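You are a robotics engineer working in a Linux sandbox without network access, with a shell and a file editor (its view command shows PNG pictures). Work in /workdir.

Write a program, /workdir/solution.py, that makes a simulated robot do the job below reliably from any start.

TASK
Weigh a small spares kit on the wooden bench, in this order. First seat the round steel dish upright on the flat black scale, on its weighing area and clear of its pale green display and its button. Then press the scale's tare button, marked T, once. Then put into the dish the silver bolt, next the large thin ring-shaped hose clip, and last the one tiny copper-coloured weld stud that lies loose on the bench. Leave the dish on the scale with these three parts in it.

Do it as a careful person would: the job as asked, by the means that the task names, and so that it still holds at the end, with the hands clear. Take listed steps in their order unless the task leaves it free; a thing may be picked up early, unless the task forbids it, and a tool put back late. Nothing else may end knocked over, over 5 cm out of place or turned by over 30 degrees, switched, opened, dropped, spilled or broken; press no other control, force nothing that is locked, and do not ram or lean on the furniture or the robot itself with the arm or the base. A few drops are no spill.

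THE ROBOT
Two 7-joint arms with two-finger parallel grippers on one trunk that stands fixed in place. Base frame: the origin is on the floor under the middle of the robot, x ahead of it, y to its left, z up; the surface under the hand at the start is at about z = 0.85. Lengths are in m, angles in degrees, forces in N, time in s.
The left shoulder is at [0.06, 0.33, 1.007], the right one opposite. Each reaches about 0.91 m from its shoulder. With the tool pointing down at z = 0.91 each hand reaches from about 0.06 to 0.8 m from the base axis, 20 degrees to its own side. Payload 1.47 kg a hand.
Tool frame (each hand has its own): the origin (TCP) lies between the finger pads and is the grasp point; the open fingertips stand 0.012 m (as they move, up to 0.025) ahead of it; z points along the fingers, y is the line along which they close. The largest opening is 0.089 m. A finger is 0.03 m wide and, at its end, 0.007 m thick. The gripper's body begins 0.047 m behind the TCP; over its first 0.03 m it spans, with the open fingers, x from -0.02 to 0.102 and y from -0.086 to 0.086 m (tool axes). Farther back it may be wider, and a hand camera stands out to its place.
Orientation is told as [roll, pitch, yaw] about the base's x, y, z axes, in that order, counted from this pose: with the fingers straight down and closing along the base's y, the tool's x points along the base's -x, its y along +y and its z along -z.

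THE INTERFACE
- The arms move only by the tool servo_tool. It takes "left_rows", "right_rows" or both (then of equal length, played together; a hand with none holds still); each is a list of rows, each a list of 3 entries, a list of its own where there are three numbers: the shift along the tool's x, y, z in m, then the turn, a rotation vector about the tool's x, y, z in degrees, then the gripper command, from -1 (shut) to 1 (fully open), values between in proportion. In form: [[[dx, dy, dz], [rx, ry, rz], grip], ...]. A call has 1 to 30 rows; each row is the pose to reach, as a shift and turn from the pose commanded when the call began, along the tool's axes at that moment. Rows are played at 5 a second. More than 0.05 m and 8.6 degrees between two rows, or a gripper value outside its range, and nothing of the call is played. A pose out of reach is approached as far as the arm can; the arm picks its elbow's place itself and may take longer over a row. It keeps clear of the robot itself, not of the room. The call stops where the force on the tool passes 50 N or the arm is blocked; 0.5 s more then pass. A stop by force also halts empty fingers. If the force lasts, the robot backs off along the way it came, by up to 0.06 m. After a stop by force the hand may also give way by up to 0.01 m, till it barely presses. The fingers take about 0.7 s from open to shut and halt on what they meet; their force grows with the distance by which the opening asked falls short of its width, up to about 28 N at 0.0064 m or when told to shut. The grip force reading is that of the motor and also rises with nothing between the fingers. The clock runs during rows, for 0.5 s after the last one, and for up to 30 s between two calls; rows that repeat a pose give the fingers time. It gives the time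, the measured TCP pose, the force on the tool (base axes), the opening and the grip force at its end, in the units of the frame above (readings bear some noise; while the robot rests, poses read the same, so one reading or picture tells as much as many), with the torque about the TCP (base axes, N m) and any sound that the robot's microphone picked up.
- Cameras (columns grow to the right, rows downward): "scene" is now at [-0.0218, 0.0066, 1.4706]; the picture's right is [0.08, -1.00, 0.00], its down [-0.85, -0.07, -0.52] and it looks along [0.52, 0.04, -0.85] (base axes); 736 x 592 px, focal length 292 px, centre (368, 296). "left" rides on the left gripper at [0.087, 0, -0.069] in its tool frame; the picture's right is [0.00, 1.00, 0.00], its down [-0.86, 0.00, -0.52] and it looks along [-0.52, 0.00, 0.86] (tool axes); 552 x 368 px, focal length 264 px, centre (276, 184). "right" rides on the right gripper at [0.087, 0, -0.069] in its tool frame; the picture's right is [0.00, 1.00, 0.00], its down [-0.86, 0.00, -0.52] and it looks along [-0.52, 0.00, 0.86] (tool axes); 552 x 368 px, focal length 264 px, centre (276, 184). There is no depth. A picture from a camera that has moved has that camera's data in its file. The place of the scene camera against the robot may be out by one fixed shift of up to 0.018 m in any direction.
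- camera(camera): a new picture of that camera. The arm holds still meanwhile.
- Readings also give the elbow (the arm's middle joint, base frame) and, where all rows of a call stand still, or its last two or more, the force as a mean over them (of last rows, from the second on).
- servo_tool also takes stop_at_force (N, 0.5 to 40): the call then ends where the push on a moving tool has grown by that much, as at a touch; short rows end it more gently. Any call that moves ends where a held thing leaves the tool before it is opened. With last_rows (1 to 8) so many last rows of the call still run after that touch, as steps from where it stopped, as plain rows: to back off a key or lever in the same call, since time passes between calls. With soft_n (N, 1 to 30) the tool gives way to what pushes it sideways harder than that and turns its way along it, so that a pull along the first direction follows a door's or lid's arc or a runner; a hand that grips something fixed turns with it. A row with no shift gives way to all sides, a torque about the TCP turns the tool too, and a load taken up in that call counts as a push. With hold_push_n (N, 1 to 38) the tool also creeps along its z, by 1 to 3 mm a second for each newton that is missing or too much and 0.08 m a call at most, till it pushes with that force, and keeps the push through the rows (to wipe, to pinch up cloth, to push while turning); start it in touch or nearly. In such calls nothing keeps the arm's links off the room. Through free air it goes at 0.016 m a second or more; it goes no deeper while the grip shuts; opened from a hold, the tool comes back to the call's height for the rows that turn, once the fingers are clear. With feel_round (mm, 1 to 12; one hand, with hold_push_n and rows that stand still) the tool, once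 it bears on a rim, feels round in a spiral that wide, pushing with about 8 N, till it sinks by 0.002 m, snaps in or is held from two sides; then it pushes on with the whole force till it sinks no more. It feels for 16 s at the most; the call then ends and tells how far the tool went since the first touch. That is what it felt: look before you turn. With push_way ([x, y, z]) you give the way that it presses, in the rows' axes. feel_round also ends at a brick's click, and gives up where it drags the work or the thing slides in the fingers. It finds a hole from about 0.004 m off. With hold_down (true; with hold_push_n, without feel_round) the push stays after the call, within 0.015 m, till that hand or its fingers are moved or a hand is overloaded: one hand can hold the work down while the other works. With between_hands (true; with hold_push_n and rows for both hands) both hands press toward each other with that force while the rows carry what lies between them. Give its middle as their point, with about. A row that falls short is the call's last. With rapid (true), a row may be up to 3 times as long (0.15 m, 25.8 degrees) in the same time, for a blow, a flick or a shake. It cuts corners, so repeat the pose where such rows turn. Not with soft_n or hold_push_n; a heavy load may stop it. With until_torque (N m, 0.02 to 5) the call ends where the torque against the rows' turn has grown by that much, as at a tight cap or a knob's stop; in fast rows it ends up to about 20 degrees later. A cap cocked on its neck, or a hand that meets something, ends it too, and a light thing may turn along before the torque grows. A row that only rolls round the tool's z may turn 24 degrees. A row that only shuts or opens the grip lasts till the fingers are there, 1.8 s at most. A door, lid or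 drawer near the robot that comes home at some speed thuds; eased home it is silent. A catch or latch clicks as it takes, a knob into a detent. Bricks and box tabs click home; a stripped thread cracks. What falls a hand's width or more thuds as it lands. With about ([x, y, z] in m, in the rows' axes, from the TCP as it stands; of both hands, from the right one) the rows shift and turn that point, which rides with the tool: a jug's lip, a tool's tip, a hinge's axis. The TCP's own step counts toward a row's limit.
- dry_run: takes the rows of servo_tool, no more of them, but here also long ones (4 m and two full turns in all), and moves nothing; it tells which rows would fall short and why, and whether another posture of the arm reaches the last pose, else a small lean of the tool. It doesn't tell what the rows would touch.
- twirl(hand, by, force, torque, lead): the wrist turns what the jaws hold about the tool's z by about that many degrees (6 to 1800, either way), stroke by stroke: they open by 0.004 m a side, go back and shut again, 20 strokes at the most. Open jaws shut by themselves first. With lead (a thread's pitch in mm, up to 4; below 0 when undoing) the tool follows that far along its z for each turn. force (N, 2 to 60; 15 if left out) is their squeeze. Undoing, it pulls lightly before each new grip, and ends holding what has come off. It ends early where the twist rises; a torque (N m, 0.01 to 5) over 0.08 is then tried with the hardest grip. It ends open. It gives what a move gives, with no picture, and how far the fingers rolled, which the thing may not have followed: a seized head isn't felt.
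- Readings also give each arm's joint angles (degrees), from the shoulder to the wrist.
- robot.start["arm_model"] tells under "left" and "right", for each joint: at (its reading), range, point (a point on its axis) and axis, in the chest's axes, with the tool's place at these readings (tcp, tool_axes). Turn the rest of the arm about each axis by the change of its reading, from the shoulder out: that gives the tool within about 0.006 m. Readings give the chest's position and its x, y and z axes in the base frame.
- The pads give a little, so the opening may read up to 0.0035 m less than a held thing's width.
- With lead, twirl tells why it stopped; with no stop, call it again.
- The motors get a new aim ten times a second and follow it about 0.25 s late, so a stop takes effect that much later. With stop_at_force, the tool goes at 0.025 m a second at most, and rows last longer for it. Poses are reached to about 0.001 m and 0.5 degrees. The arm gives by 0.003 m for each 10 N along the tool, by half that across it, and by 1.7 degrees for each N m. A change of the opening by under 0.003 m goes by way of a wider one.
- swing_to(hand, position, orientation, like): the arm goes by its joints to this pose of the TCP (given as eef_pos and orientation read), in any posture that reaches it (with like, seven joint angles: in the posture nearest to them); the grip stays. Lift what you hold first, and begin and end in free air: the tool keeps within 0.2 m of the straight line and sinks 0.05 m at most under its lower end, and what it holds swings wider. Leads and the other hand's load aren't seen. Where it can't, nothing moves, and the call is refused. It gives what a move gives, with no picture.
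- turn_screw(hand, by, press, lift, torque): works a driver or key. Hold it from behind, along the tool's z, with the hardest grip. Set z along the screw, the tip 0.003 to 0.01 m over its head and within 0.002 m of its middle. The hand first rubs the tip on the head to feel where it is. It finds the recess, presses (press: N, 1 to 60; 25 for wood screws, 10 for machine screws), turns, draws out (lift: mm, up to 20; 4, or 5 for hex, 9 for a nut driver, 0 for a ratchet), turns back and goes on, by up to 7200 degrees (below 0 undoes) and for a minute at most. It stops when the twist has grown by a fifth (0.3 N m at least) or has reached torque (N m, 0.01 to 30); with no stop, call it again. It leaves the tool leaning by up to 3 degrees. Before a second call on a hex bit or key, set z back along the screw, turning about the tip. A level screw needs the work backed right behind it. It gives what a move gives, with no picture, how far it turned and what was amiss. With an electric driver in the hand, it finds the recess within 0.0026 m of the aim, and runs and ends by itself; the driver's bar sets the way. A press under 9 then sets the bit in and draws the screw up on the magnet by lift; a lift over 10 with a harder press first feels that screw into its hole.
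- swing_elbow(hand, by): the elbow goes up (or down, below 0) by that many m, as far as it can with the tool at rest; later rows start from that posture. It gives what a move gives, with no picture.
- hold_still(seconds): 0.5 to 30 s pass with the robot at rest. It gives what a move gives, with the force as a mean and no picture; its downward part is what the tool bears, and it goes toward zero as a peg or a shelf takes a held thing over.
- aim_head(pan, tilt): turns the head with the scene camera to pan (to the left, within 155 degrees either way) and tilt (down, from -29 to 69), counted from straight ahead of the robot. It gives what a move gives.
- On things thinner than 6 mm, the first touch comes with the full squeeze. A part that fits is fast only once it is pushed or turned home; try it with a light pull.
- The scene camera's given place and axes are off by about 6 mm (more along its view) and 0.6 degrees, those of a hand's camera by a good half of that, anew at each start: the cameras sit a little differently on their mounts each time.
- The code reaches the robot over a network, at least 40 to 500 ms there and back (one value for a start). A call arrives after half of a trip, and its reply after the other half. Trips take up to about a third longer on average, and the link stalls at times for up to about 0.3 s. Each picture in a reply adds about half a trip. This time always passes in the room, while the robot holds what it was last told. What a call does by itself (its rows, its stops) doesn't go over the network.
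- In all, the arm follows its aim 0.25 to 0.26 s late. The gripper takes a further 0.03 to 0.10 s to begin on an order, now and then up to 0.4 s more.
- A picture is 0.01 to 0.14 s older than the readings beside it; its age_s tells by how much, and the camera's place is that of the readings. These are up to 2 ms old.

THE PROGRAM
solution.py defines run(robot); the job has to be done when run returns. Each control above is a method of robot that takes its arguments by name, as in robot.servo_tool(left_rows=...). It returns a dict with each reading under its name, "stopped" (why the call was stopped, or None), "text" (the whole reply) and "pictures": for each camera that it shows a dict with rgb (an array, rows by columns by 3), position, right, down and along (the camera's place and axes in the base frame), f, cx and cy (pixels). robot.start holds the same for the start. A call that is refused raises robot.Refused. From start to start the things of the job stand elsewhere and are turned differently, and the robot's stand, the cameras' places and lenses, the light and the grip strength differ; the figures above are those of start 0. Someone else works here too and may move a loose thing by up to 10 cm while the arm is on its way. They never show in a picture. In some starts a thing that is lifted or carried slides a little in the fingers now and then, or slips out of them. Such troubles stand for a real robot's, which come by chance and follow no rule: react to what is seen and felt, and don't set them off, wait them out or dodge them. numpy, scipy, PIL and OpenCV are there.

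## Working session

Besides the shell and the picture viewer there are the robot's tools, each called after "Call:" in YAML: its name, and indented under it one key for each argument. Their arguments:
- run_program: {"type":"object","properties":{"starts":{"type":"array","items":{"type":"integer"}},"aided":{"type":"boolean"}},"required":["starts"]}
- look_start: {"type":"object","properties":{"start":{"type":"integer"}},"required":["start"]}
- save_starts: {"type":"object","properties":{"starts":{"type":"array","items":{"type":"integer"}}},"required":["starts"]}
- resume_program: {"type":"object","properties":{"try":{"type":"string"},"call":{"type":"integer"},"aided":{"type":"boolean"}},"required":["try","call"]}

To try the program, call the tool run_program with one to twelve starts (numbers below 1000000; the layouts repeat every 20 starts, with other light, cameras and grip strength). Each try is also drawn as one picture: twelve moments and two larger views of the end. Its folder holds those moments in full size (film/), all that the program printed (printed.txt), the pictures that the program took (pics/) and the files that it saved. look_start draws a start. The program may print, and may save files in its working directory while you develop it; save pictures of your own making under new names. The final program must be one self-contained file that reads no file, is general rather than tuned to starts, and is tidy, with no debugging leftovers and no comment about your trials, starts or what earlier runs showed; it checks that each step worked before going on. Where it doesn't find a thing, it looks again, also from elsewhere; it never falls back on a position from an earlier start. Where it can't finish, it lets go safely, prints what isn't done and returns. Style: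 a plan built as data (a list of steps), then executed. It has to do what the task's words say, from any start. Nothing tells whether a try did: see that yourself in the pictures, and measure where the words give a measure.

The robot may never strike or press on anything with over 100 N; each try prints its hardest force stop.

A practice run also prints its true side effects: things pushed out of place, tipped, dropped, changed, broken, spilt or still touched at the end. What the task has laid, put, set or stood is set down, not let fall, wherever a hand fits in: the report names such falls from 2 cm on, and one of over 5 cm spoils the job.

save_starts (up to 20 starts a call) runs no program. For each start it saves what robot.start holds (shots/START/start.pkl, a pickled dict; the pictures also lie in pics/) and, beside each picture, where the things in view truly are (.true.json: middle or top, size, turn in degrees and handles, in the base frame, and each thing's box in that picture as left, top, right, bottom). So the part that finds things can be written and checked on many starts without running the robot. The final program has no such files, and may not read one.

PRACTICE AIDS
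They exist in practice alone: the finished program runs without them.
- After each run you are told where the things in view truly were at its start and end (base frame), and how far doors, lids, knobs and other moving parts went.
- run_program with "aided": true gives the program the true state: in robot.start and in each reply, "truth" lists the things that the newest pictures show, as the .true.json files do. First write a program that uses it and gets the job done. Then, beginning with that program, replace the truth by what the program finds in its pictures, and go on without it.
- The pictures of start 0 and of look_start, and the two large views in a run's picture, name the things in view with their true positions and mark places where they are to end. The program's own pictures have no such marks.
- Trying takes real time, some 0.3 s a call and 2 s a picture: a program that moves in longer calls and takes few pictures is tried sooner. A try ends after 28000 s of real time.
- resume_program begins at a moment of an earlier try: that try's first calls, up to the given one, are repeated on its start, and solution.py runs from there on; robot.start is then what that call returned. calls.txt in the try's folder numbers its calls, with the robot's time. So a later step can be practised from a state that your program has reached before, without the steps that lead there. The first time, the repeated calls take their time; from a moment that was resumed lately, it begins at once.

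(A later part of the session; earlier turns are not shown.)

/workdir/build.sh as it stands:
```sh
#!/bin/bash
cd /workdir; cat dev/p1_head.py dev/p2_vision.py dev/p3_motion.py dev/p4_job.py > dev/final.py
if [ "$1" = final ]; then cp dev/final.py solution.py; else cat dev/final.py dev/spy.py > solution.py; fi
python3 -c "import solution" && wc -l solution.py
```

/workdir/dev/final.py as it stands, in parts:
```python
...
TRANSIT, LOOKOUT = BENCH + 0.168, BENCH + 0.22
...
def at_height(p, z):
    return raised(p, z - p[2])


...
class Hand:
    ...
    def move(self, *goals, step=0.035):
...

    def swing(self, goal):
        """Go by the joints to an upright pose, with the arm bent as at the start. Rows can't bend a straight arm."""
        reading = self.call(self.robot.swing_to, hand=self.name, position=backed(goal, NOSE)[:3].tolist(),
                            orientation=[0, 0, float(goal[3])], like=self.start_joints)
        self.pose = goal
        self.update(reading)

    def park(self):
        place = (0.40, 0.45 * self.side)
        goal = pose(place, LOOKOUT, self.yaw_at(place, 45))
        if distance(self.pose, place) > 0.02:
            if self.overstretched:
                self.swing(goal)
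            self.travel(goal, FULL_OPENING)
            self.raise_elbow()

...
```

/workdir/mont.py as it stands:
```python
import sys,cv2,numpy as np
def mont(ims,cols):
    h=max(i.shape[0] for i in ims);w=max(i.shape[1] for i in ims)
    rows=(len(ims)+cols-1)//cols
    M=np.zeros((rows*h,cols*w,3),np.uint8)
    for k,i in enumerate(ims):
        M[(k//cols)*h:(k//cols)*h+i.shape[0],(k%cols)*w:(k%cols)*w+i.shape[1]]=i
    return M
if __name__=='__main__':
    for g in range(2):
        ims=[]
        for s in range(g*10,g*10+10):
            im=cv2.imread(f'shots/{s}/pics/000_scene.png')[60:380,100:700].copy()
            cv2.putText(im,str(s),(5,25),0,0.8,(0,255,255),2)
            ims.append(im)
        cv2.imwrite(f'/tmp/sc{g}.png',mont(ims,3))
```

```bash
cd /workdir; cut -c1-260 runs/023_start46/out.txt
```

```text
1 0.9 left raise_elbow [0.3642, 0.1431, 1.1653] [0, 0, 0] w 0.089 gf 0.0 F [0.9, -0.4, -0.5] [65, -23, -25, 104, -9, 97, -139] left hand out of reach, approached as far as the arm can: row 1
2 2.2 right raise_elbow [0.4162, -0.2028, 1.0746] [0, 0, 0] w 0.0886 gf 0.0 F [-0.7, -1.2, 0.6] [57, -23, -30, 119, -11, 82, -150] right hand out of reach, approached as far as the arm can: row 1
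3 4.7 right move<travel<park [0.3992, -0.4493, 1.0944] [0, 0, -64] w 0.0886 gf 0.1 F [-0.6, -0.2, 0.3] [31, -31, -37, 118, -18, 88, -117]
4 6.1 right raise_elbow<park<use [0.3992, -0.4492, 1.0939] [0, 0, -64] w 0.0886 gf 0.1 F [0.3, -0.1, -0.1] [3, -24, -17, 118, -7, 85, -128] right hand out of reach, approached as far as the arm can: row 1
5 8.9 left move<travel [0.5507, 0.0987, 1.0744] [0, 0, 25] w 0.089 gf 0.1 F [0.0, 0.0, 0.4] [54, 16, -35, 82, 9, 85, -136]
6 11.5 left move [0.7081, -0.0738, 1.0681] [-15, -19, 20] w 0.089 gf 0.0 F [0.4, 0.0, 0.4] [39, 58, -25, 23, 18, 78, -134]
state True 0.7244868971814608
7 14.9 left swing<park<use [0.4005, 0.4496, 1.0943] [0, 0, 64] w 0.089 gf 0.0 F [-0.4, 0.3, 0.0] [40, -34, -42, 117, -22, 90, -113]
8 15.8 left move<travel<park [0.4005, 0.4497, 1.0944] [0, 0, 64] w 0.089 gf 0.1 F [-0.7, -0.8, 1.0] [40, -34, -42, 117, -22, 90, -113]
9 17.3 left raise_elbow<park<use [0.4002, 0.4501, 1.0944] [0, 0, 64] w 0.089 gf 0.2 F [0.2, -0.1, -0.1] [0, -23, -15, 118, -6, 85, -129] left hand out of reach, approached as far as the arm can: row 1
10 21.3 left move<travel<look_from [0.5897, 0.0496, 1.042] [0, 0, 8] w 0.089 gf 0.0 F [0.5, 0.2, 0.1] [23, 26, 7, 70, -3, 84, -142]
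11 pic 0 left look_from<look_at
state False 0.6636845241711601 [ 0.59   0.05   1.018  8.099 -0.24   0.269]
12 23.4 left move<travel [0.6775, -0.0572, 1.0705] [-15, -19, 20] w 0.089 gf 0.0 F [1.1, -1.3, 0.4] [31, 36, 5, 59, -10, 62, -125]
state False 0.692917305256645 [ 0.687 -0.061  1.048 17.511 22.857 -8.228]
13 27.5 left move<travel<park [0.4025, 0.4507, 1.0938] [0, 0, 64] w 0.089 gf 0.1 F [0.9, 1.2, -0.2] [1, -23, -16, 118, -6, 85, -129]
14 28.4 left raise_elbow<park<use [0.4026, 0.4506, 1.0938] [0, 0, 64] w 0.089 gf 0.1 F [0.2, 0.5, 0.3] [1, -23, -16, 118, -6, 84, -129] left hand out of reach, approached as far as the arm can: row 1
15 32.2 right move<travel [0.5516, -0.1004, 1.0718] [0, 0, -25] w 0.0886 gf 0.1 F [0.0, 0.0, -0.1] [22, 13, 3, 83, -1, 84, -129]
16 35.2 right move [0.7056, 0.0679, 1.0705] [15, -18, -20] w 0.0886 gf 0.1 F [0.4, 0.0, 1.0] [32, 55, 4, 24, -9, 78, -128] right hand out of reach, approached as far as the arm can: row 8 (row 8: the arm is stretched; short by 0.009 m and 1.0 degrees)
state True 0.7244621783706066
17 38.0 right swing<park<use [0.3995, -0.4502, 1.0954] [0, 0, -64] w 0.0886 gf 0.0 F [-0.3, -0.1, -0.3] [48, -39, -46, 116, -27, 93, -108]
18 39.6 right move<travel<park [0.3997, -0.4501, 1.093] [0, 0, -64] w 0.0886 gf 0.0 F [-0.2, 0.0, 0.2] [48, -39, -46, 117, -27, 92, -108]
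19 41.1 right raise_elbow<park<use [0.3999, -0.4492, 1.0936] [0, 0, -64] w 0.0886 gf 0.0 F [-0.2, 0.2, -0.7] [8, -25, -21, 118, -8, 85, -126] right hand out of reach, approached as far as the arm can: row 1
20 44.5 right move<travel<look_from [0.5906, -0.048, 1.0409] [0, 0, -8] w 0.0886 gf 0.0 F [0.0, -0.6, 0.5] [28, 26, 0, 70, 0, 84, -144]
21 pic 1 right look_from<look_at
state False 0.6636708902978606 [ 0.591 -0.048  1.017 -8.     0.057 -0.311]
22 46.5 right move<travel [0.6783, 0.0555, 1.0702] [15, -19, -20] w 0.0886 gf 0.0 F [0.1, 0.6, 0.8] [34, 36, -1, 59, -5, 62, -128]
state False 0.6932945440740618 [  0.688   0.059   1.048 -17.452  22.564   8.359]
23 50.5 right move<travel<park [0.3998, -0.4491, 1.094] [0, 0, -64] w 0.0886 gf 0.1 F [0.8, 0.1, 1.5] [12, -26, -24, 118, -10, 85, -125]
24 51.8 right raise_elbow<park [0.4, -0.4493, 1.0942] [0, 0, -64] w 0.0886 gf 0.1 F [0.5, 0.3, -0.4] [-11, -23, -7, 118, -3, 84, -132] right hand out of reach, approached as far as the arm can: row 1
```

```bash
cd /workdir; python3 - <<'E'
p='dev/p3_motion.py'; s=open(p).read()
s=s.replace('''    def swing(self, goal):
        """Go by the joints to an upright pose, with the arm bent as at the start. Rows can't bend a straight arm."""
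''','''    def unlock_elbow(self, goal):
        """Rows can't bend an overstretched arm: rise as far as it goes, then swing to an upright pose by the joints."""
        with suppress(Setback):
            self.move(at_height(self.pose, LOOKOUT))
''').replace("self.swing(goal)","self.unlock_elbow(goal)")
open(p,'w').write(s)
E
./build.sh; awk 'length>120' dev/final.py
```

```text
1177 solution.py
```

Call:
run_program:
  starts: [200,201,202,203,204,205,206,207,208,209,210,211]

```text
start 200: the program ran to its end; ended at 280 s after 131 calls; force stops 0; side effects: none; picture: runs/024_start200/film.png
truly, at the start (base frame, m): steel parts dish middle [0.507, 0.18, 0.871], turned -90.0 degrees; parts scale pan top [0.545, -0.04, 0.868], turned -90.0 degrees; parts scale tare button middle [0.441, -0.095, 0.869], slid to -0.0 (shut 0.0, open 0.002); bolt middle [0.356, 0.231, 0.859], turned 45.0 degrees; parts dish top [0.507, 0.18, 0.864], turned -90.0 degrees; hose clip middle [0.358, -0.177, 0.856], turned 170.0 degrees; weld stud middle [0.425, -0.189, 0.853], turned -128.0 degrees; sample jug middle [0.557, 0.36, 0.922], turned -70.0 degrees; parts scale middle [0.527, -0.04, 0.859], turned -90.0 degrees; cross screwdriver middle [0.597, -0.24, 0.865], turned 2.0 degrees; nut middle [0.667, 0.13, 0.854], turned -80.0 degrees; spanner middle [0.597, -0.19, 0.854], turned 0.0 degrees; washer middle [0.697, 0.18, 0.851], turned -90.0 degrees
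truly, at the end (base frame, m): steel parts dish middle [0.548, -0.042, 0.889], turned -91.0 degrees; parts scale pan top [0.545, -0.04, 0.868], turned -90.0 degrees; parts scale tare button middle [0.441, -0.095, 0.869], slid to -0.0 (shut 0.0, open 0.002); bolt middle [0.521, -0.039, 0.891], turned 89.0 degrees; parts dish top [0.548, -0.042, 0.882], turned -91.0 degrees; hose clip middle [0.56, -0.029, 0.888], turned -111.0 degrees; sample jug middle [0.557, 0.36, 0.922], turned -70.0 degrees; marker pen middle [0.585, -0.54, 0.859], turned -87.0 degrees; cross screwdriver middle [0.597, -0.24, 0.865], turned 2.0 degrees; spare feed rail middle [0.727, -0.42, 0.861], turned -90.0 degrees; spanner middle [0.597, -0.19, 0.854], turned 0.0 degrees
truly, parts that move: parts scale tare button slides from 0 (shut) to 2 (open) mm: -0 at the start, -0 to -0 on the way, -0 at the end
 ['leave the dish on the scale; the scale reads 62 g'] 30

start 201: the program ran to its end; ended at 239 s after 123 calls; force stops 0; side effects: none; picture: runs/024_start201/film.png
truly, at the start (base frame, m): steel parts dish middle [0.563, 0.13, 0.871], turned -90.0 degrees; parts scale pan top [0.601, -0.09, 0.868], turned -90.0 degrees; parts scale tare button middle [0.497, -0.145, 0.869], slid to -0.0 (shut 0.0, open 0.002); bolt middle [0.321, 0.088, 0.858], turned -177.0 degrees; parts dish top [0.563, 0.13, 0.864], turned -90.0 degrees; hose clip middle [0.434, 0.007, 0.856], turned 170.0 degrees; parts scale middle [0.583, -0.09, 0.859], turned -90.0 degrees; sample jug middle [0.613, 0.31, 0.922], turned -70.0 degrees; cross screwdriver middle [0.653, -0.29, 0.865], turned 2.0 degrees; spanner middle [0.653, -0.24, 0.854], turned 0.0 degrees
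truly, at the end (base frame, m): steel parts dish middle [0.601, -0.092, 0.889], turned -93.0 degrees; parts scale pan top [0.601, -0.09, 0.868], turned -90.0 degrees; parts scale tare button middle [0.497, -0.145, 0.869], slid to -0.0 (shut 0.0, open 0.002); bolt middle [0.577, -0.095, 0.891], turned 88.0 degrees; parts dish top [0.601, -0.092, 0.882], turned -93.0 degrees; hose clip middle [0.616, -0.08, 0.888], turned -144.0 degrees; sample jug middle [0.613, 0.31, 0.922], turned -70.0 degrees; marker pen middle [0.585, -0.59, 0.859], turned -87.0 degrees; cross screwdriver middle [0.653, -0.29, 0.865], turned 2.0 degrees; spanner middle [0.653, -0.24, 0.854], turned 0.0 degrees; spare feed rail middle [0.783, -0.47, 0.861], turned -90.0 degrees
truly, parts that move: parts scale tare button slides from 0 (shut) to 2 (open) mm: -0 at the start, -0 to -0 on the way, -0 at the end; degreaser spray trigger turns from 0 (shut) to 20 (open) degrees: -0 at the start, -0 to -0 on the way, -0 at the end
 ['leave the dish on the scale; the scale reads 62 g'] 30

start 202: the program ran to its end; ended at 333 s after 168 calls; force stops 0; side effects: none; picture: runs/024_start202/film.png
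truly, at the start (base frame, m): steel parts dish middle [0.68, 0.243, 0.871], turned -90.0 degrees; parts scale pan top [0.718, 0.023, 0.868], turned -90.0 degrees; parts scale tare button middle [0.614, -0.032, 0.869], slid to -0.0 (shut 0.0, open 0.002); bolt middle [0.426, 0.32, 0.859], turned 117.0 degrees; parts dish top [0.68, 0.243, 0.864], turned -90.0 degrees; hose clip middle [0.412, 0.145, 0.856], turned -49.0 degrees; weld stud middle [0.554, -0.155, 0.853], turned 97.0 degrees; parts scale middle [0.7, 0.023, 0.859], turned -90.0 degrees; sample jug middle [0.73, 0.423, 0.922], turned -70.0 degrees
truly, at the end (base frame, m): steel parts dish middle [0.719, 0.025, 0.889], turned -90.0 degrees; parts scale pan top [0.718, 0.023, 0.868], turned -90.0 degrees; parts scale tare button middle [0.614, -0.032, 0.869], slid to -0.0 (shut 0.0, open 0.002); bolt middle [0.691, 0.024, 0.891], turned 83.0 degrees; parts dish top [0.719, 0.025, 0.882], turned -90.0 degrees; hose clip middle [0.739, 0.036, 0.886], turned -69.0 degrees; weld stud middle [0.729, -0.005, 0.885], turned 110.0 degrees; marker pen middle [0.635, -0.54, 0.859], turned -87.0 degrees; sample jug middle [0.73, 0.423, 0.922], turned -70.0 degrees
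truly, parts that move: parts scale tare button slides from 0 (shut) to 2 (open) mm: -0 at the start, -0 to -0 on the way, -0 at the end; degreaser spray trigger turns from 0 (shut) to 20 (open) degrees: -0 at the start, -0 to -0 on the way, -0 at the end
ose clip into the dish:it slipped out of the fingers ['leave the dish on the scale; the scale reads 62 g'] 41

start 203: the program ran to its end; ended at 294 s after 150 calls; force stops 0; side effects: none; picture: runs/024_start203/film.png
truly, at the start (base frame, m): steel parts dish middle [0.63, 0.125, 0.871], turned 15.0 degrees; parts scale pan top [0.668, -0.069, 0.868], turned -90.0 degrees; parts scale tare button middle [0.564, -0.124, 0.869], slid to -0.0 (shut 0.0, open 0.002); bolt middle [0.476, 0.146, 0.859], turned -101.0 degrees; parts dish top [0.63, 0.125, 0.864], turned 15.0 degrees; hose clip middle [0.408, -0.139, 0.856], turned -53.0 degrees; weld stud middle [0.374, -0.344, 0.853], turned 67.0 degrees; right feeder hopper gate middle [0.674, 0.876, 1.044], slid to -0.0 (shut 0.0, open 0.04); right feeder level paddle middle [0.632, 0.919, 0.887], turned to -0.0 degrees (shut 0.0, open 14.0); sample jug middle [0.68, 0.33, 0.922], turned -70.0 degrees; parts scale middle [0.65, -0.069, 0.859], turned -90.0 degrees
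truly, at the end (base frame, m): steel parts dish middle [0.67, -0.069, 0.889], turned 19.0 degrees; parts scale pan top [0.668, -0.069, 0.868], turned -90.0 degrees; parts scale tare button middle [0.564, -0.124, 0.869], slid to -0.0 (shut 0.0, open 0.002); bolt middle [0.648, -0.064, 0.891], turned -90.0 degrees; parts dish top [0.67, -0.069, 0.882], turned 19.0 degrees; hose clip middle [0.676, -0.057, 0.901], turned -20.0 degrees; right feeder hopper gate middle [0.674, 0.876, 1.044], slid to -0.0 (shut 0.0, open 0.04); marker pen middle [0.585, -0.64, 0.859], turned -87.0 degrees; right feeder level paddle middle [0.632, 0.919, 0.887], turned to -0.0 degrees (shut 0.0, open 14.0); cross screwdriver middle [0.72, -0.269, 0.865], turned 2.0 degrees; sample jug middle [0.68, 0.33, 0.922], turned -70.0 degrees
truly, parts that move: parts scale tare button slides from 0 (shut) to 2 (open) mm: -0 at the start, -0 to -0 on the way, -0 at the end; right feeder hopper gate slides from 0 (shut) to 40 (open) mm: -0 at the start, -0 to -0 on the way, -0 at the end; right feeder level paddle turns from 0 (shut) to 14 (open) degrees: -0 at the start, -0 to -0 on the way, -0 at the end; degreaser spray trigger turns from 0 (shut) to 20 (open) degrees: -0 at the start, -0 to -0 on the way, -0 at the end
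the bolt into the dish:the bolt is not where it was seen | ose clip into the dish:it slipped out of the fingers ['leave the dish on the scale; the scale reads 62 g'] 40

start 204: the program ran to its end; ended at 272 s after 135 calls; force stops 0; side effects: none; picture: runs/024_start204/film.png
truly, at the start (base frame, m): steel parts dish middle [0.579, 0.13, 0.871], turned -90.0 degrees; parts scale pan top [0.617, -0.09, 0.868], turned -90.0 degrees; parts scale tare button middle [0.513, -0.145, 0.869], slid to -0.0 (shut 0.0, open 0.002); bolt middle [0.452, 0.18, 0.859], turned 11.0 degrees; parts dish top [0.579, 0.13, 0.864], turned -90.0 degrees; hose clip middle [0.348, 0.004, 0.856], turned 58.0 degrees; weld stud middle [0.464, -0.057, 0.853], turned 62.0 degrees; parts scale middle [0.599, -0.09, 0.859], turned -90.0 degrees; sample jug middle [0.629, 0.31, 0.922], turned -70.0 degrees; cross screwdriver middle [0.669, -0.29, 0.865], turned 2.0 degrees; spanner middle [0.669, -0.24, 0.854], turned 0.0 degrees
truly, at the end (base frame, m): steel parts dish middle [0.624, -0.091, 0.889], turned -94.0 degrees; parts scale pan top [0.617, -0.09, 0.868], turned -90.0 degrees; parts scale tare button middle [0.513, -0.145, 0.869], slid to -0.0 (shut 0.0, open 0.002); bolt middle [0.593, -0.096, 0.891], turned 89.0 degrees; parts dish top [0.624, -0.091, 0.882], turned -94.0 degrees; hose clip middle [0.647, -0.084, 0.888], turned 68.0 degrees; sample jug middle [0.629, 0.31, 0.922], turned -70.0 degrees; marker pen middle [0.585, -0.59, 0.859], turned -87.0 degrees; cross screwdriver middle [0.669, -0.29, 0.865], turned 2.0 degrees; spanner middle [0.669, -0.24, 0.854], turned 0.0 degrees
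truly, parts that move: parts scale tare button slides from 0 (shut) to 2 (open) mm: -0 at the start, -0 to -0 on the way, -0 at the end
 ['leave the dish on the scale; the scale reads 62 g'] 30

start 205: the program ran to its end; ended at 332 s after 147 calls; force stops 0; side effects: none; picture: runs/024_start205/film.png
truly, at the start (base frame, m): steel parts dish middle [0.521, 0.051, 0.871], turned -102.0 degrees; parts scale pan top [0.601, -0.14, 0.868], turned -90.0 degrees; parts scale tare button middle [0.497, -0.195, 0.869], slid to -0.0 (shut 0.0, open 0.002); bolt middle [0.411, -0.133, 0.859], turned -4.0 degrees; parts dish top [0.521, 0.051, 0.864], turned -102.0 degrees; hose clip middle [0.393, -0.228, 0.856], turned -75.0 degrees; sample jug middle [0.613, 0.26, 0.922], turned -70.0 degrees; nut middle [0.723, 0.03, 0.854], turned -80.0 degrees; parts scale middle [0.583, -0.14, 0.859], turned -90.0 degrees; washer middle [0.753, 0.08, 0.851], turned -90.0 degrees
truly, at the end (base frame, m): steel parts dish middle [0.603, -0.139, 0.889], turned -101.0 degrees; parts scale pan top [0.601, -0.14, 0.868], turned -90.0 degrees; parts scale tare button middle [0.497, -0.195, 0.869], slid to -0.0 (shut 0.0, open 0.002); bolt middle [0.568, -0.139, 0.889], turned -79.0 degrees; parts dish top [0.603, -0.139, 0.882], turned -101.0 degrees; hose clip middle [0.604, -0.129, 0.888], turned 51.0 degrees; sample jug middle [0.613, 0.26, 0.922], turned -70.0 degrees; cross screwdriver middle [0.653, -0.34, 0.865], turned 2.0 degrees; marker pen middle [0.635, -0.64, 0.859], turned -87.0 degrees; spanner middle [0.653, -0.29, 0.854], turned 0.0 degrees; parts scale middle [0.583, -0.14, 0.859], turned -90.0 degrees
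truly, parts that move: parts scale tare button slides from 0 (shut) to 2 (open) mm: -0 at the start, -0 to -0 on the way, -0 at the end; degreaser spray trigger turns from 0 (shut) to 20 (open) degrees: -0 at the start, -0 to -0 on the way, -0 at the end
the bolt into the dish:it slipped out of the fingers | ose clip into the dish:it slipped out of the fingers ['leave the dish on the scale; the scale reads 62 g'] 36

start 206: the program ran to its end; ended at 328 s after 147 calls; force stops 0; side effects: none; picture: runs/024_start206/film.png
truly, at the start (base frame, m): steel parts dish middle [0.539, 0.24, 0.871], turned -11.0 degrees; parts scale pan top [0.718, -0.092, 0.868], turned -90.0 degrees; parts scale tare button middle [0.614, -0.147, 0.869], slid to -0.0 (shut 0.0, open 0.002); bolt middle [0.494, -0.085, 0.859], turned -21.0 degrees; parts dish top [0.539, 0.24, 0.864], turned -11.0 degrees; hose clip middle [0.584, 0.045, 0.856], turned 85.0 degrees
truly, at the end (base frame, m): steel parts dish middle [0.719, -0.091, 0.889], turned -9.0 degrees; parts scale pan top [0.718, -0.092, 0.868], turned -90.0 degrees; parts scale tare button middle [0.614, -0.147, 0.869], slid to -0.0 (shut 0.0, open 0.002); bolt middle [0.693, -0.087, 0.891], turned -91.0 degrees; parts dish top [0.719, -0.091, 0.882], turned -9.0 degrees; hose clip middle [0.741, -0.08, 0.888], turned 65.0 degrees; marker pen middle [0.635, -0.64, 0.859], turned -87.0 degrees; sample jug middle [0.73, 0.308, 0.922], turned -70.0 degrees
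truly, parts that move: parts scale tare button slides from 0 (shut) to 2 (open) mm: -0 at the start, -0 to -0 on the way, -0 at the end; degreaser spray trigger turns from 0 (shut) to 20 (open) degrees: -0 at the start, -0 to -0 on the way, -0 at the end
 ['leave the dish on the scale; the scale reads 62 g'] 34

start 207: the program ran to its end; ended at 284 s after 140 calls; force stops 0; side effects: none; picture: runs/024_start207/film.png
truly, at the start (base frame, m): steel parts dish middle [0.63, 0.145, 0.871], turned -100.0 degrees; parts scale pan top [0.718, -0.048, 0.868], turned -90.0 degrees; parts scale tare button middle [0.614, -0.103, 0.869], slid to -0.0 (shut 0.0, open 0.002); bolt middle [0.376, 0.262, 0.859], turned 146.0 degrees; parts dish top [0.63, 0.145, 0.864], turned -100.0 degrees; hose clip middle [0.64, -0.193, 0.856], turned -93.0 degrees; parts scale middle [0.7, -0.048, 0.859], turned -90.0 degrees
truly, at the end (base frame, m): steel parts dish middle [0.719, -0.05, 0.889], turned -99.0 degrees; parts scale pan top [0.718, -0.048, 0.868], turned -90.0 degrees; parts scale tare button middle [0.614, -0.103, 0.869], slid to -0.0 (shut 0.0, open 0.002); bolt middle [0.694, -0.044, 0.888], turned 94.0 degrees; parts dish top [0.719, -0.05, 0.882], turned -99.0 degrees; hose clip middle [0.743, -0.043, 0.888], turned 58.0 degrees; marker pen middle [0.635, -0.59, 0.859], turned -87.0 degrees
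truly, parts that move: parts scale tare button slides from 0 (shut) to 2 (open) mm: -0 at the start, -0 to -0 on the way, -0 at the end
the bolt into the dish:it slipped out of the fingers ['leave the dish on the scale; the scale reads 62 g'] 35

start 208: the program ran to its end; ended at 364 s after 168 calls; force stops 0; side effects: none; picture: runs/024_start208/film.png
truly, at the start (base frame, m): steel parts dish middle [0.587, 0.13, 0.871], turned -90.0 degrees; parts scale pan top [0.625, -0.09, 0.868], turned -90.0 degrees; parts scale tare button middle [0.521, -0.145, 0.869], slid to -0.0 (shut 0.0, open 0.002); bolt middle [0.463, 0.191, 0.859], turned 112.0 degrees; parts dish top [0.587, 0.13, 0.864], turned -90.0 degrees; hose clip middle [0.386, 0.119, 0.856], turned 35.0 degrees; parts scale middle [0.607, -0.09, 0.859], turned -90.0 degrees; sample jug middle [0.637, 0.31, 0.922], turned -70.0 degrees
truly, at the end (base frame, m): steel parts dish middle [0.628, -0.093, 0.889], turned -92.0 degrees; parts scale pan top [0.625, -0.09, 0.868], turned -90.0 degrees; parts scale tare button middle [0.521, -0.145, 0.869], slid to -0.0 (shut 0.0, open 0.002); bolt middle [0.602, -0.092, 0.891], turned 89.0 degrees; parts dish top [0.628, -0.093, 0.882], turned -92.0 degrees; hose clip middle [0.652, -0.083, 0.888], turned 93.0 degrees; sample jug middle [0.637, 0.31, 0.922], turned -70.0 degrees; marker pen middle [0.585, -0.59, 0.859], turned -87.0 degrees; cross screwdriver middle [0.677, -0.29, 0.865], turned 2.0 degrees; spanner middle [0.677, -0.24, 0.854], turned 0.0 degrees
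truly, parts that move: parts scale tare button slides from 0 (shut) to 2 (open) mm: -0 at the start, -0 to -0 on the way, -0 at the end
ose clip into the dish:it slipped out of the fingers | ose clip into the dish:it slipped out of the fingers ['leave the dish on the scale; the scale reads 62 g'] 38

start 209: the program ran to its end; ended at 303 s after 134 calls; force stops 0; side effects: none; picture: runs/024_start209/film.png
truly, at the start (base frame, m): steel parts dish middle [0.621, 0.15, 0.871], turned 4.0 degrees; parts scale pan top [0.623, -0.04, 0.868], turned -90.0 degrees; parts scale tare button middle [0.519, -0.095, 0.869], slid to -0.0 (shut 0.0, open 0.002); bolt middle [0.368, 0.103, 0.859], turned 39.0 degrees; parts dish top [0.621, 0.15, 0.864], turned 4.0 degrees; hose clip middle [0.477, -0.213, 0.856], turned -166.0 degrees; weld stud middle [0.455, 0.081, 0.853], turned 178.0 degrees; sample jug middle [0.635, 0.36, 0.922], turned -70.0 degrees; parts scale middle [0.605, -0.04, 0.859], turned -90.0 degrees; cross screwdriver middle [0.675, -0.24, 0.865], turned 2.0 degrees; nut middle [0.745, 0.13, 0.854], turned -80.0 degrees; spanner middle [0.675, -0.19, 0.854], turned 0.0 degrees; washer middle [0.775, 0.18, 0.851], turned -90.0 degrees
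truly, at the end (base frame, m): steel parts dish middle [0.625, -0.043, 0.889], turned 3.0 degrees; parts scale pan top [0.623, -0.04, 0.868], turned -90.0 degrees; parts scale tare button middle [0.519, -0.095, 0.869], slid to -0.0 (shut 0.0, open 0.002); bolt middle [0.595, -0.044, 0.891], turned 89.0 degrees; parts dish top [0.625, -0.043, 0.882], turned 3.0 degrees; hose clip middle [0.638, -0.028, 0.888], turned -119.0 degrees; sample jug middle [0.635, 0.36, 0.922], turned -70.0 degrees; marker pen middle [0.585, -0.54, 0.859], turned -87.0 degrees; cross screwdriver middle [0.675, -0.24, 0.865], turned 2.0 degrees
truly, parts that move: parts scale tare button slides from 0 (shut) to 2 (open) mm: -0 at the start, -0 to -0 on the way, -0 at the end; degreaser spray trigger turns from 0 (shut) to 20 (open) degrees: -0 at the start, -0 to -0 on the way, -0 at the end
 ['leave the dish on the scale; the scale reads 62 g'] 31

start 210: the program ran to its end; ended at 301 s after 132 calls; force stops 0; side effects: none; picture: runs/024_start210/film.png
truly, at the start (base frame, m): steel parts dish middle [0.567, 0.094, 0.871], turned -96.0 degrees; parts scale pan top [0.547, -0.09, 0.868], turned -90.0 degrees; parts scale tare button middle [0.443, -0.145, 0.869], slid to -0.0 (shut 0.0, open 0.002); bolt middle [0.426, 0.234, 0.859], turned -1.0 degrees; parts dish top [0.567, 0.094, 0.864], turned -96.0 degrees; hose clip middle [0.33, -0.174, 0.856], turned -169.0 degrees; weld stud middle [0.384, 0.027, 0.853], turned -99.0 degrees; sample jug middle [0.559, 0.31, 0.922], turned -70.0 degrees; parts scale middle [0.529, -0.09, 0.859], turned -90.0 degrees; cross screwdriver middle [0.599, -0.29, 0.865], turned 2.0 degrees; spanner middle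 [0.599, -0.24, 0.854], turned 0.0 degrees; washer middle [0.699, 0.13, 0.851], turned -90.0 degrees
truly, at the end (base frame, m): steel parts dish middle [0.548, -0.091, 0.889], turned -95.0 degrees; parts scale pan top [0.547, -0.09, 0.868], turned -90.0 degrees; parts scale tare button middle [0.443, -0.145, 0.869], slid to -0.0 (shut 0.0, open 0.002); bolt middle [0.517, -0.086, 0.891], turned -91.0 degrees; parts dish top [0.548, -0.091, 0.882], turned -95.0 degrees; hose clip middle [0.557, -0.078, 0.888], turned -141.0 degrees; sample jug middle [0.559, 0.31, 0.922], turned -70.0 degrees; marker pen middle [0.585, -0.59, 0.859], turned -87.0 degrees; cross screwdriver middle [0.599, -0.29, 0.865], turned 2.0 degrees; spanner middle [0.599, -0.24, 0.854], turned 0.0 degrees; spare feed rail middle [0.729, -0.47, 0.861], turned -90.0 degrees; parts scale middle [0.529, -0.09, 0.859], turned -90.0 degrees
truly, parts that move: parts scale tare button slides from 0 (shut) to 2 (open) mm: -0 at the start, -0 to -0 on the way, -0 at the end
 ['leave the dish on the scale; the scale reads 62 g'] 31

start 211: the program ran to its end; ended at 307 s after 160 calls; force stops 0; side effects: none; picture: runs/024_start211/film.png
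truly, at the start (base frame, m): steel parts dish middle [0.56, 0.193, 0.871], turned 9.0 degrees; parts scale pan top [0.618, -0.001, 0.868], turned -90.0 degrees; parts scale tare button middle [0.514, -0.056, 0.869], slid to -0.0 (shut 0.0, open 0.002); bolt middle [0.31, 0.329, 0.859], turned -89.0 degrees; parts dish top [0.56, 0.193, 0.864], turned 9.0 degrees; hose clip middle [0.336, -0.037, 0.856], turned 5.0 degrees; parts scale middle [0.6, -0.001, 0.859], turned -90.0 degrees; cross screwdriver middle [0.67, -0.201, 0.865], turned 2.0 degrees; spanner middle [0.67, -0.151, 0.854], turned 0.0 degrees; sample jug middle [0.63, 0.399, 0.922], turned -70.0 degrees
truly, at the end (base frame, m): steel parts dish middle [0.62, 0.0, 0.889], turned 4.0 degrees; parts scale pan top [0.618, -0.001, 0.868], turned -90.0 degrees; parts scale tare button middle [0.514, -0.056, 0.869], slid to -0.0 (shut 0.0, open 0.002); bolt middle [0.588, 0.004, 0.891], turned -91.0 degrees; parts dish top [0.62, 0.0, 0.882], turned 4.0 degrees; hose clip middle [0.644, 0.011, 0.888], turned 61.0 degrees; sample jug middle [0.63, 0.399, 0.922], turned -70.0 degrees; marker pen middle [0.535, -0.59, 0.859], turned -87.0 degrees; cross screwdriver middle [0.67, -0.201, 0.865], turned 2.0 degrees
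truly, parts that move: parts scale tare button slides from 0 (shut) to 2 (open) mm: -0 at the start, -0 to -0 on the way, -0 at the end
 the dish on the scale:the dish is not where it was seen | ose clip into the dish:it slipped out of the fingers ['leave the dish on the scale; the scale reads 62 g'] 38
```

```bash
cd /workdir; cat last.py; python3 last.py 024
```

```text
import sys,glob,cv2
from mont import mont
ims=[]
for r in sorted(glob.glob(f'runs/{sys.argv[1]}_*'),key=lambda r:int(r.split('start')[1])):
    f=sorted(glob.glob(r+'/pics/*.png'))[-1]; im=cv2.imread(f)[60:340,126:426].copy(); im=cv2.resize(cv2.rotate(im,cv2.ROTATE_180),None,fx=1.25,fy=1.25)
    cv2.putText(im,r.split('_')[1],(5,20),0,0.6,(0,255,255),2); ims.append(im)
cv2.imwrite('/tmp/h.png',mont(ims,4))
```

View /tmp/h.png

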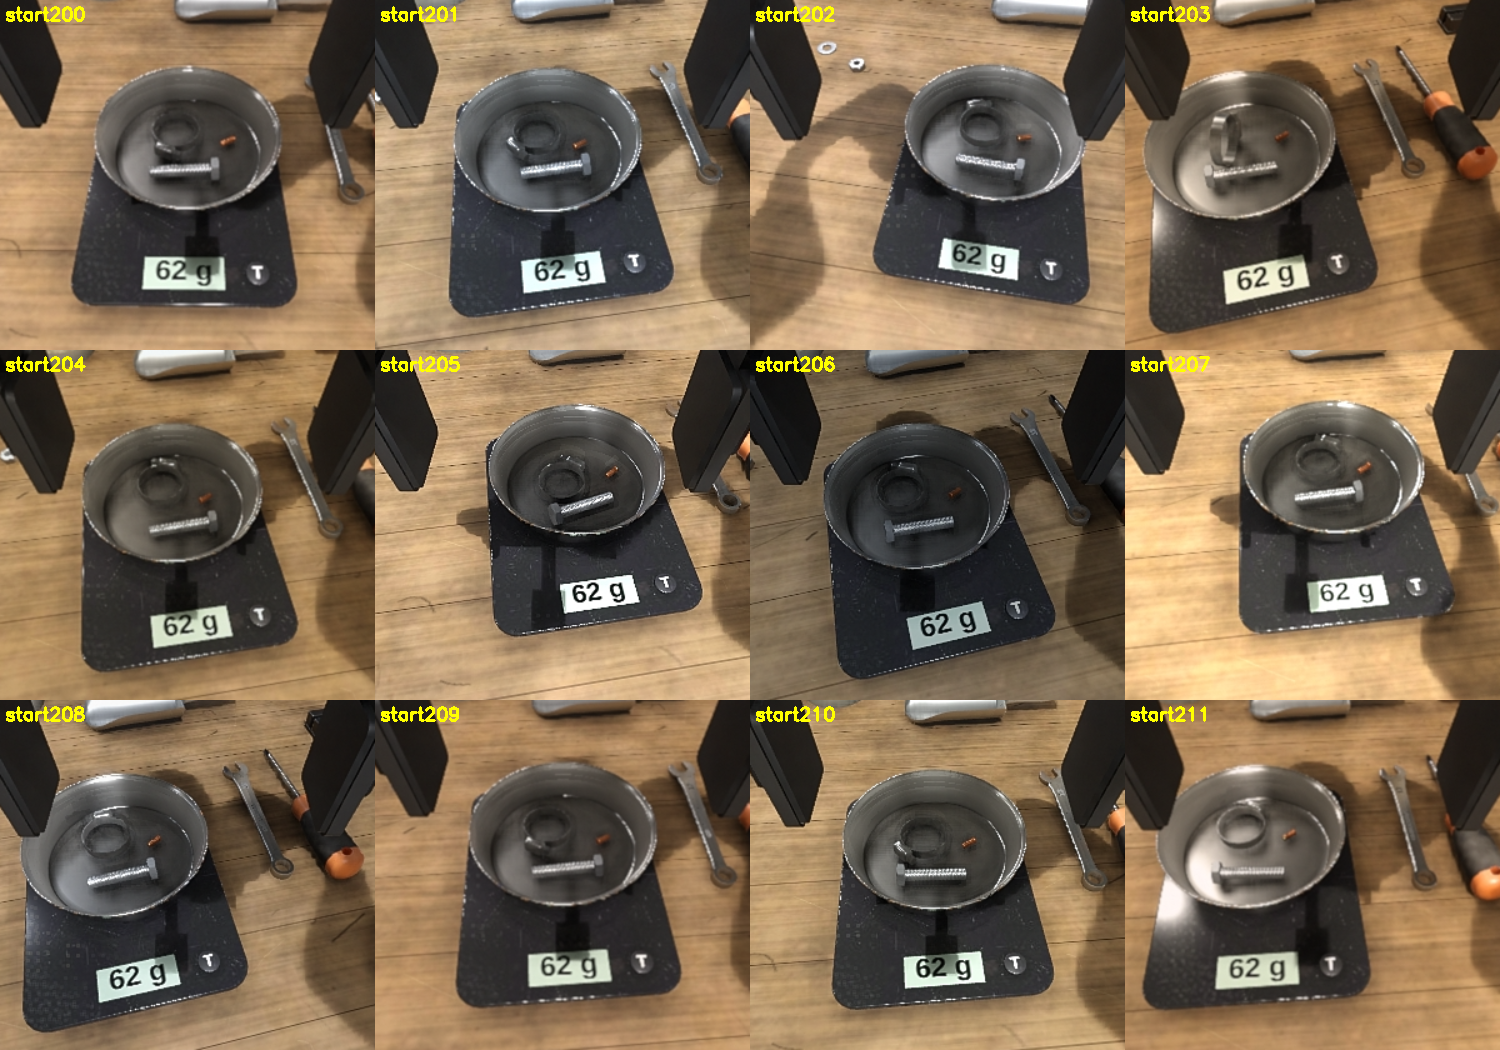

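```bash
cd /workdir; for s in 202 203 205 207 208 211; do echo == $s; grep -B3 "slipped" runs/024_start$s/out.txt | cut -c1-200; grep -E "TRACE|PLAN" runs/024_start$s/out.txt | cut -c1-150; done
```

```text
== 202
114 227.4 left grip<pick_up<add_part:hose clip [0.414, 0.1489, 0.8756] [0, 0, 50] w 0.0414 gf 24.9 F [-0.4, 0.3, -0.1] [-5, -7, 32, 140, 6, 46, -107]
115 228.7 left move<add_part:hose clip [0.4148, 0.1475, 0.9131] [0, 0, 50] w 0.0414 gf 24.3 F [-0.9, -0.7, -0.7] [-5, -11, 31, 137, 7, 53, -108]
116 230.8 left move<add_part:hose clip [0.5621, 0.1467, 0.931] [0, 0, 33] w 0.0001 gf 19.5 F [0.7, 0.7, -1.1] [-5, 16, 28, 105, -9, 62, -121] stopped in row 8 (left hand): the held thing left the tool
put the hose clip into the dish: it slipped out of the fingers
     PLAN 2 left [  0.424   0.323   0.85  120.617   0.      0.   ] 0.01 0.034 cpu 0.3
     PLAN 4 left [ 0.413  0.148  0.85  50.     0.     0.   ] 0.042 0.066 cpu 0.7
     PLAN 4 left [  0.507   0.231   0.85  157.5     0.      0.   ] 0.042 0.066 cpu 0.7
     PLAN 2 right [  0.554  -0.153   0.85  -81.071   0.      0.   ] 0.006 0.03 cpu 0.4
== 203
102 204.0 right grip<pick_up<add_part:hose clip [0.4133, -0.1361, 0.8747] [0, 0, -137] w 0.0415 gf 28.0 F [0.4, 0.1, 0.0] [36, -5, -8, 139, -1, 46, -13]
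103 205.4 right move<add_part:hose clip [0.4114, -0.1366, 0.9127] [0, 0, -138] w 0.0415 gf 27.6 F [0.0, -0.1, 0.2] [36, -9, -7, 136, -1, 53, -12]
104 210.6 right move<add_part:hose clip [0.5066, -0.186, 0.9315] [0, 0, -21] w 0.0001 gf 20.5 F [0.8, -0.6, -0.1] [41, 2, -23, 121, 1, 57, -142] stopped in row 20 (right hand): the held thing left the
put the hose clip into the dish: it slipped out of the fingers
     PLAN 2 right [   0.478    0.145    0.85  -102.748    0.       0.   ] 0.01 0.034 cpu 0.1
     PLAN 2 right [   0.44     0.205    0.85  -106.819    0.       0.   ] 0.01 0.034 cpu 0.2
     PLAN 4 right [ 4.120e-01 -1.360e-01  8.500e-01 -1.375e+02  0.000e+00  0.000e+00] 0.042 0.066 cpu 0.3
     TRACE hose clip (array([ 0.437, -0.207]), array([-0.126, -0.137]), 0.85, 924, array([0.054, 0.041]))
     PLAN 12 right [  0.437  -0.207   0.85  -29.923   0.      0.   ] 0.022 0.046 cpu 0.6
     PLAN 2 right [   0.375   -0.343    0.85  -104.444    0.       0.   ] 0.006 0.03 cpu 0.1
== 205
70 155.8 right move<add_part:bolt [0.5658, -0.2122, 0.9521] [0, 0, -90] w 0.0094 gf 28.4 F [-0.7, -0.4, 0.8] [-2, 10, 16, 107, -3, 62, -74]
71 157.2 right move<add_part:bolt [0.5751, -0.1369, 0.9485] [0, 0, -90] w 0.0094 gf 28.3 F [-0.1, 0.1, -0.4] [4, 17, 19, 100, -6, 64, -65]
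72 159.8 right feel<add_part:bolt [0.575, -0.1386, 0.9261] [0, 0, -90] w 0.0001 gf 22.3 F [-0.6, -0.3, -0.1] [4, 18, 19, 102, -6, 61, -65] stopped in row 9 (right hand): the held thing left the tool; 
put the bolt into the dish: it slipped out of the fingers
--
95 212.4 right grip<pick_up<add_part:hose clip [0.4005, -0.2268, 0.8753] [0, 0, -160] w 0.0418 gf 28.2 F [0.6, -1.1, 0.0] [-40, -25, 57, 147, 27, 51, -25]
96 214.1 right move<add_part:hose clip [0.3989, -0.2251, 0.9141] [0, 0, -160] w 0.0397 gf 2.2 F [0.0, 0.3, 0.9] [-38, -30, 52, 143, 27, 59, -24]
97 215.2 right move<add_part:hose clip [0.3992, -0.2254, 0.9144] [0, 0, -160] w 0.0001 gf 20.2 F [-1.1, -0.1, -0.2] [-37, -29, 51, 144, 26, 59, -25] stopped in row 2 (right hand): the held thing left 
put the hose clip into the dish: it slipped out of the fingers
     PLAN 2 right [ 0.415 -0.132  0.85  -2.941  0.     0.   ] 0.01 0.034 cpu 0.2
     TRACE bolt None
     PLAN 4 right [   0.399   -0.225    0.85  -160.       0.       0.   ] 0.042 0.066 cpu 0.6
     TRACE hose clip (array([ 0.432, -0.219]), array([-0.066, -0.08 ]), 0.85, 2441, array([0.099, 0.063]))
     PLAN 12 right [   0.432   -0.219    0.85  -180.594    0.       0.   ] 0.065 0.089 cpu 2.1
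     PLAN 2 right [   0.452   -0.216    0.85  -148.341    0.       0.   ] 0.006 0.03 cpu 0.3
== 207
65 124.2 right grip<pick_up<add_part:bolt [0.3753, 0.262, 0.8758] [0, 0, -31] w 0.0097 gf 27.4 F [-0.3, 0.3, 1.1] [75, 48, -22, 64, 17, 71, -95]
66 125.6 right move<add_part:bolt [0.3741, 0.2609, 0.9142] [0, 0, -30] w 0.0097 gf 27.6 F [-0.8, 0.5, -0.1] [74, 46, -22, 61, 16, 75, -95]
67 128.5 right move<add_part:bolt [0.574, 0.128, 0.936] [10, 2, -70] w 0.0 gf 20.6 F [0.1, -1.9, 0.3] [62, 41, -31, 72, 20, 62, -77] stopped in row 12 (right hand): the held thing left the tool; the c
put the bolt into the dish: it slipped out of the fingers
     PLAN 2 right [  0.375   0.26    0.85  -30.594   0.      0.   ] 0.01 0.034 cpu 0.2
     TRACE bolt (array([0.494, 0.167]), array([-0.119,  0.219]), 0.85, 968, array([0.05 , 0.055]))
     PLAN 12 right [  0.494   0.167   0.85  -44.568   0.      0.   ] 0.027 0.051 cpu 1.0
     PLAN 4 right [   0.644   -0.195    0.85  -180.       0.       0.   ] 0.042 0.066 cpu 0.3
     PLAN 2 right [ 4.90000e-01 -6.30000e-02  8.50000e-01 -1.33568e+02  0.00000e+00
== 208
98 216.9 right grip<pick_up<add_part:hose clip [0.383, 0.1245, 0.8745] [0, 0, -47] w 0.0417 gf 27.4 F [0.1, -0.6, 0.2] [46, 22, 10, 104, -5, 54, -75]
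99 218.5 right move<add_part:hose clip [0.381, 0.1228, 0.9143] [0, 0, -48] w 0.0417 gf 27.8 F [-0.1, 0.2, -0.4] [46, 19, 10, 101, -4, 60, -75]
100 221.7 right move<add_part:hose clip [0.6031, -0.0153, 0.9472] [0, 0, -19] w 0.0003 gf 17.0 F [0.3, -1.1, -0.6] [23, 33, 10, 75, -5, 73, -128] stopped in row 13 (right hand): the held thing left th
put the hose clip into the dish: it slipped out of the fingers
--
115 252.9 right grip<pick_up<add_part:hose clip [0.525, 0.0568, 0.8748] [0, 0, -40] w 0.0417 gf 27.8 F [0.5, -0.2, -0.4] [32, 31, 10, 90, -6, 59, -97]
116 254.5 right move<add_part:hose clip [0.5247, 0.0556, 0.9145] [0, 0, -40] w 0.0417 gf 27.9 F [0.4, 0.2, 0.1] [32, 29, 10, 87, -6, 64, -97]
117 256.8 right move<add_part:hose clip [0.6171, -0.0351, 0.9483] [0, 0, -20] w 0.0001 gf 23.2 F [0.4, -1.5, 0.6] [20, 34, 12, 74, -7, 73, -128] stopped in row 8 (right hand): the held thing left the 
put the hose clip into the dish: it slipped out of the fingers
     PLAN 2 left [  0.46    0.191   0.85  115.195   0.      0.   ] 0.01 0.034 cpu 0.2
     PLAN 4 right [  0.381   0.123   0.85  -47.5     0.      0.   ] 0.042 0.066 cpu 0.5
     PLAN 4 right [  0.525   0.056   0.85  -40.      0.      0.   ] 0.042 0.066 cpu 0.5
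     PLAN 4 right [ 5.59e-01  4.30e-02  8.50e-01 -7.00e+01  0.00e+00  0.00e+00] 0.042 0.066 cpu 0.4
     PLAN 2 right [ 4.62000e-01  5.40000e-02  8.50000e-01 -1.17199e+02  0.00000e+00
== 211
106 202.4 right grip<pick_up<add_part:hose clip [0.3373, -0.0314, 0.8745] [0, 0, -82] w 0.042 gf 28.2 F [0.5, 0.5, 0.4] [21, -4, 26, 138, 3, 46, -52]
107 203.8 right move<add_part:hose clip [0.3348, -0.0317, 0.915] [0, 0, -82] w 0.042 gf 28.0 F [0.0, 0.3, -1.4] [21, -9, 26, 135, 5, 53, -54]
108 206.4 right move<add_part:hose clip [0.3347, -0.1201, 0.9136] [0, 0, -22] w 0.0002 gf 22.3 F [1.1, -0.3, -0.7] [27, -21, 10, 147, 4, 54, -125] stopped in row 11 (right hand): the held thing left t
put the hose clip into the dish: it slipped out of the fingers
     PLAN 2 left [ 0.309  0.327  0.85  90.176  0.     0.   ] 0.01 0.034 cpu 0.2
     PLAN 4 right [ 3.34e-01 -3.20e-02  8.50e-01 -8.25e+01  0.00e+00  0.00e+00] 0.042 0.066 cpu 0.5
     PLAN 4 right [  0.318  -0.068   0.85  -30.      0.      0.   ] 0.042 0.066 cpu 0.4
     PLAN 2 right [ 4.40000e-01 -1.42000e-01  8.50000e-01 -1.71701e+02  0.00000e+00
```

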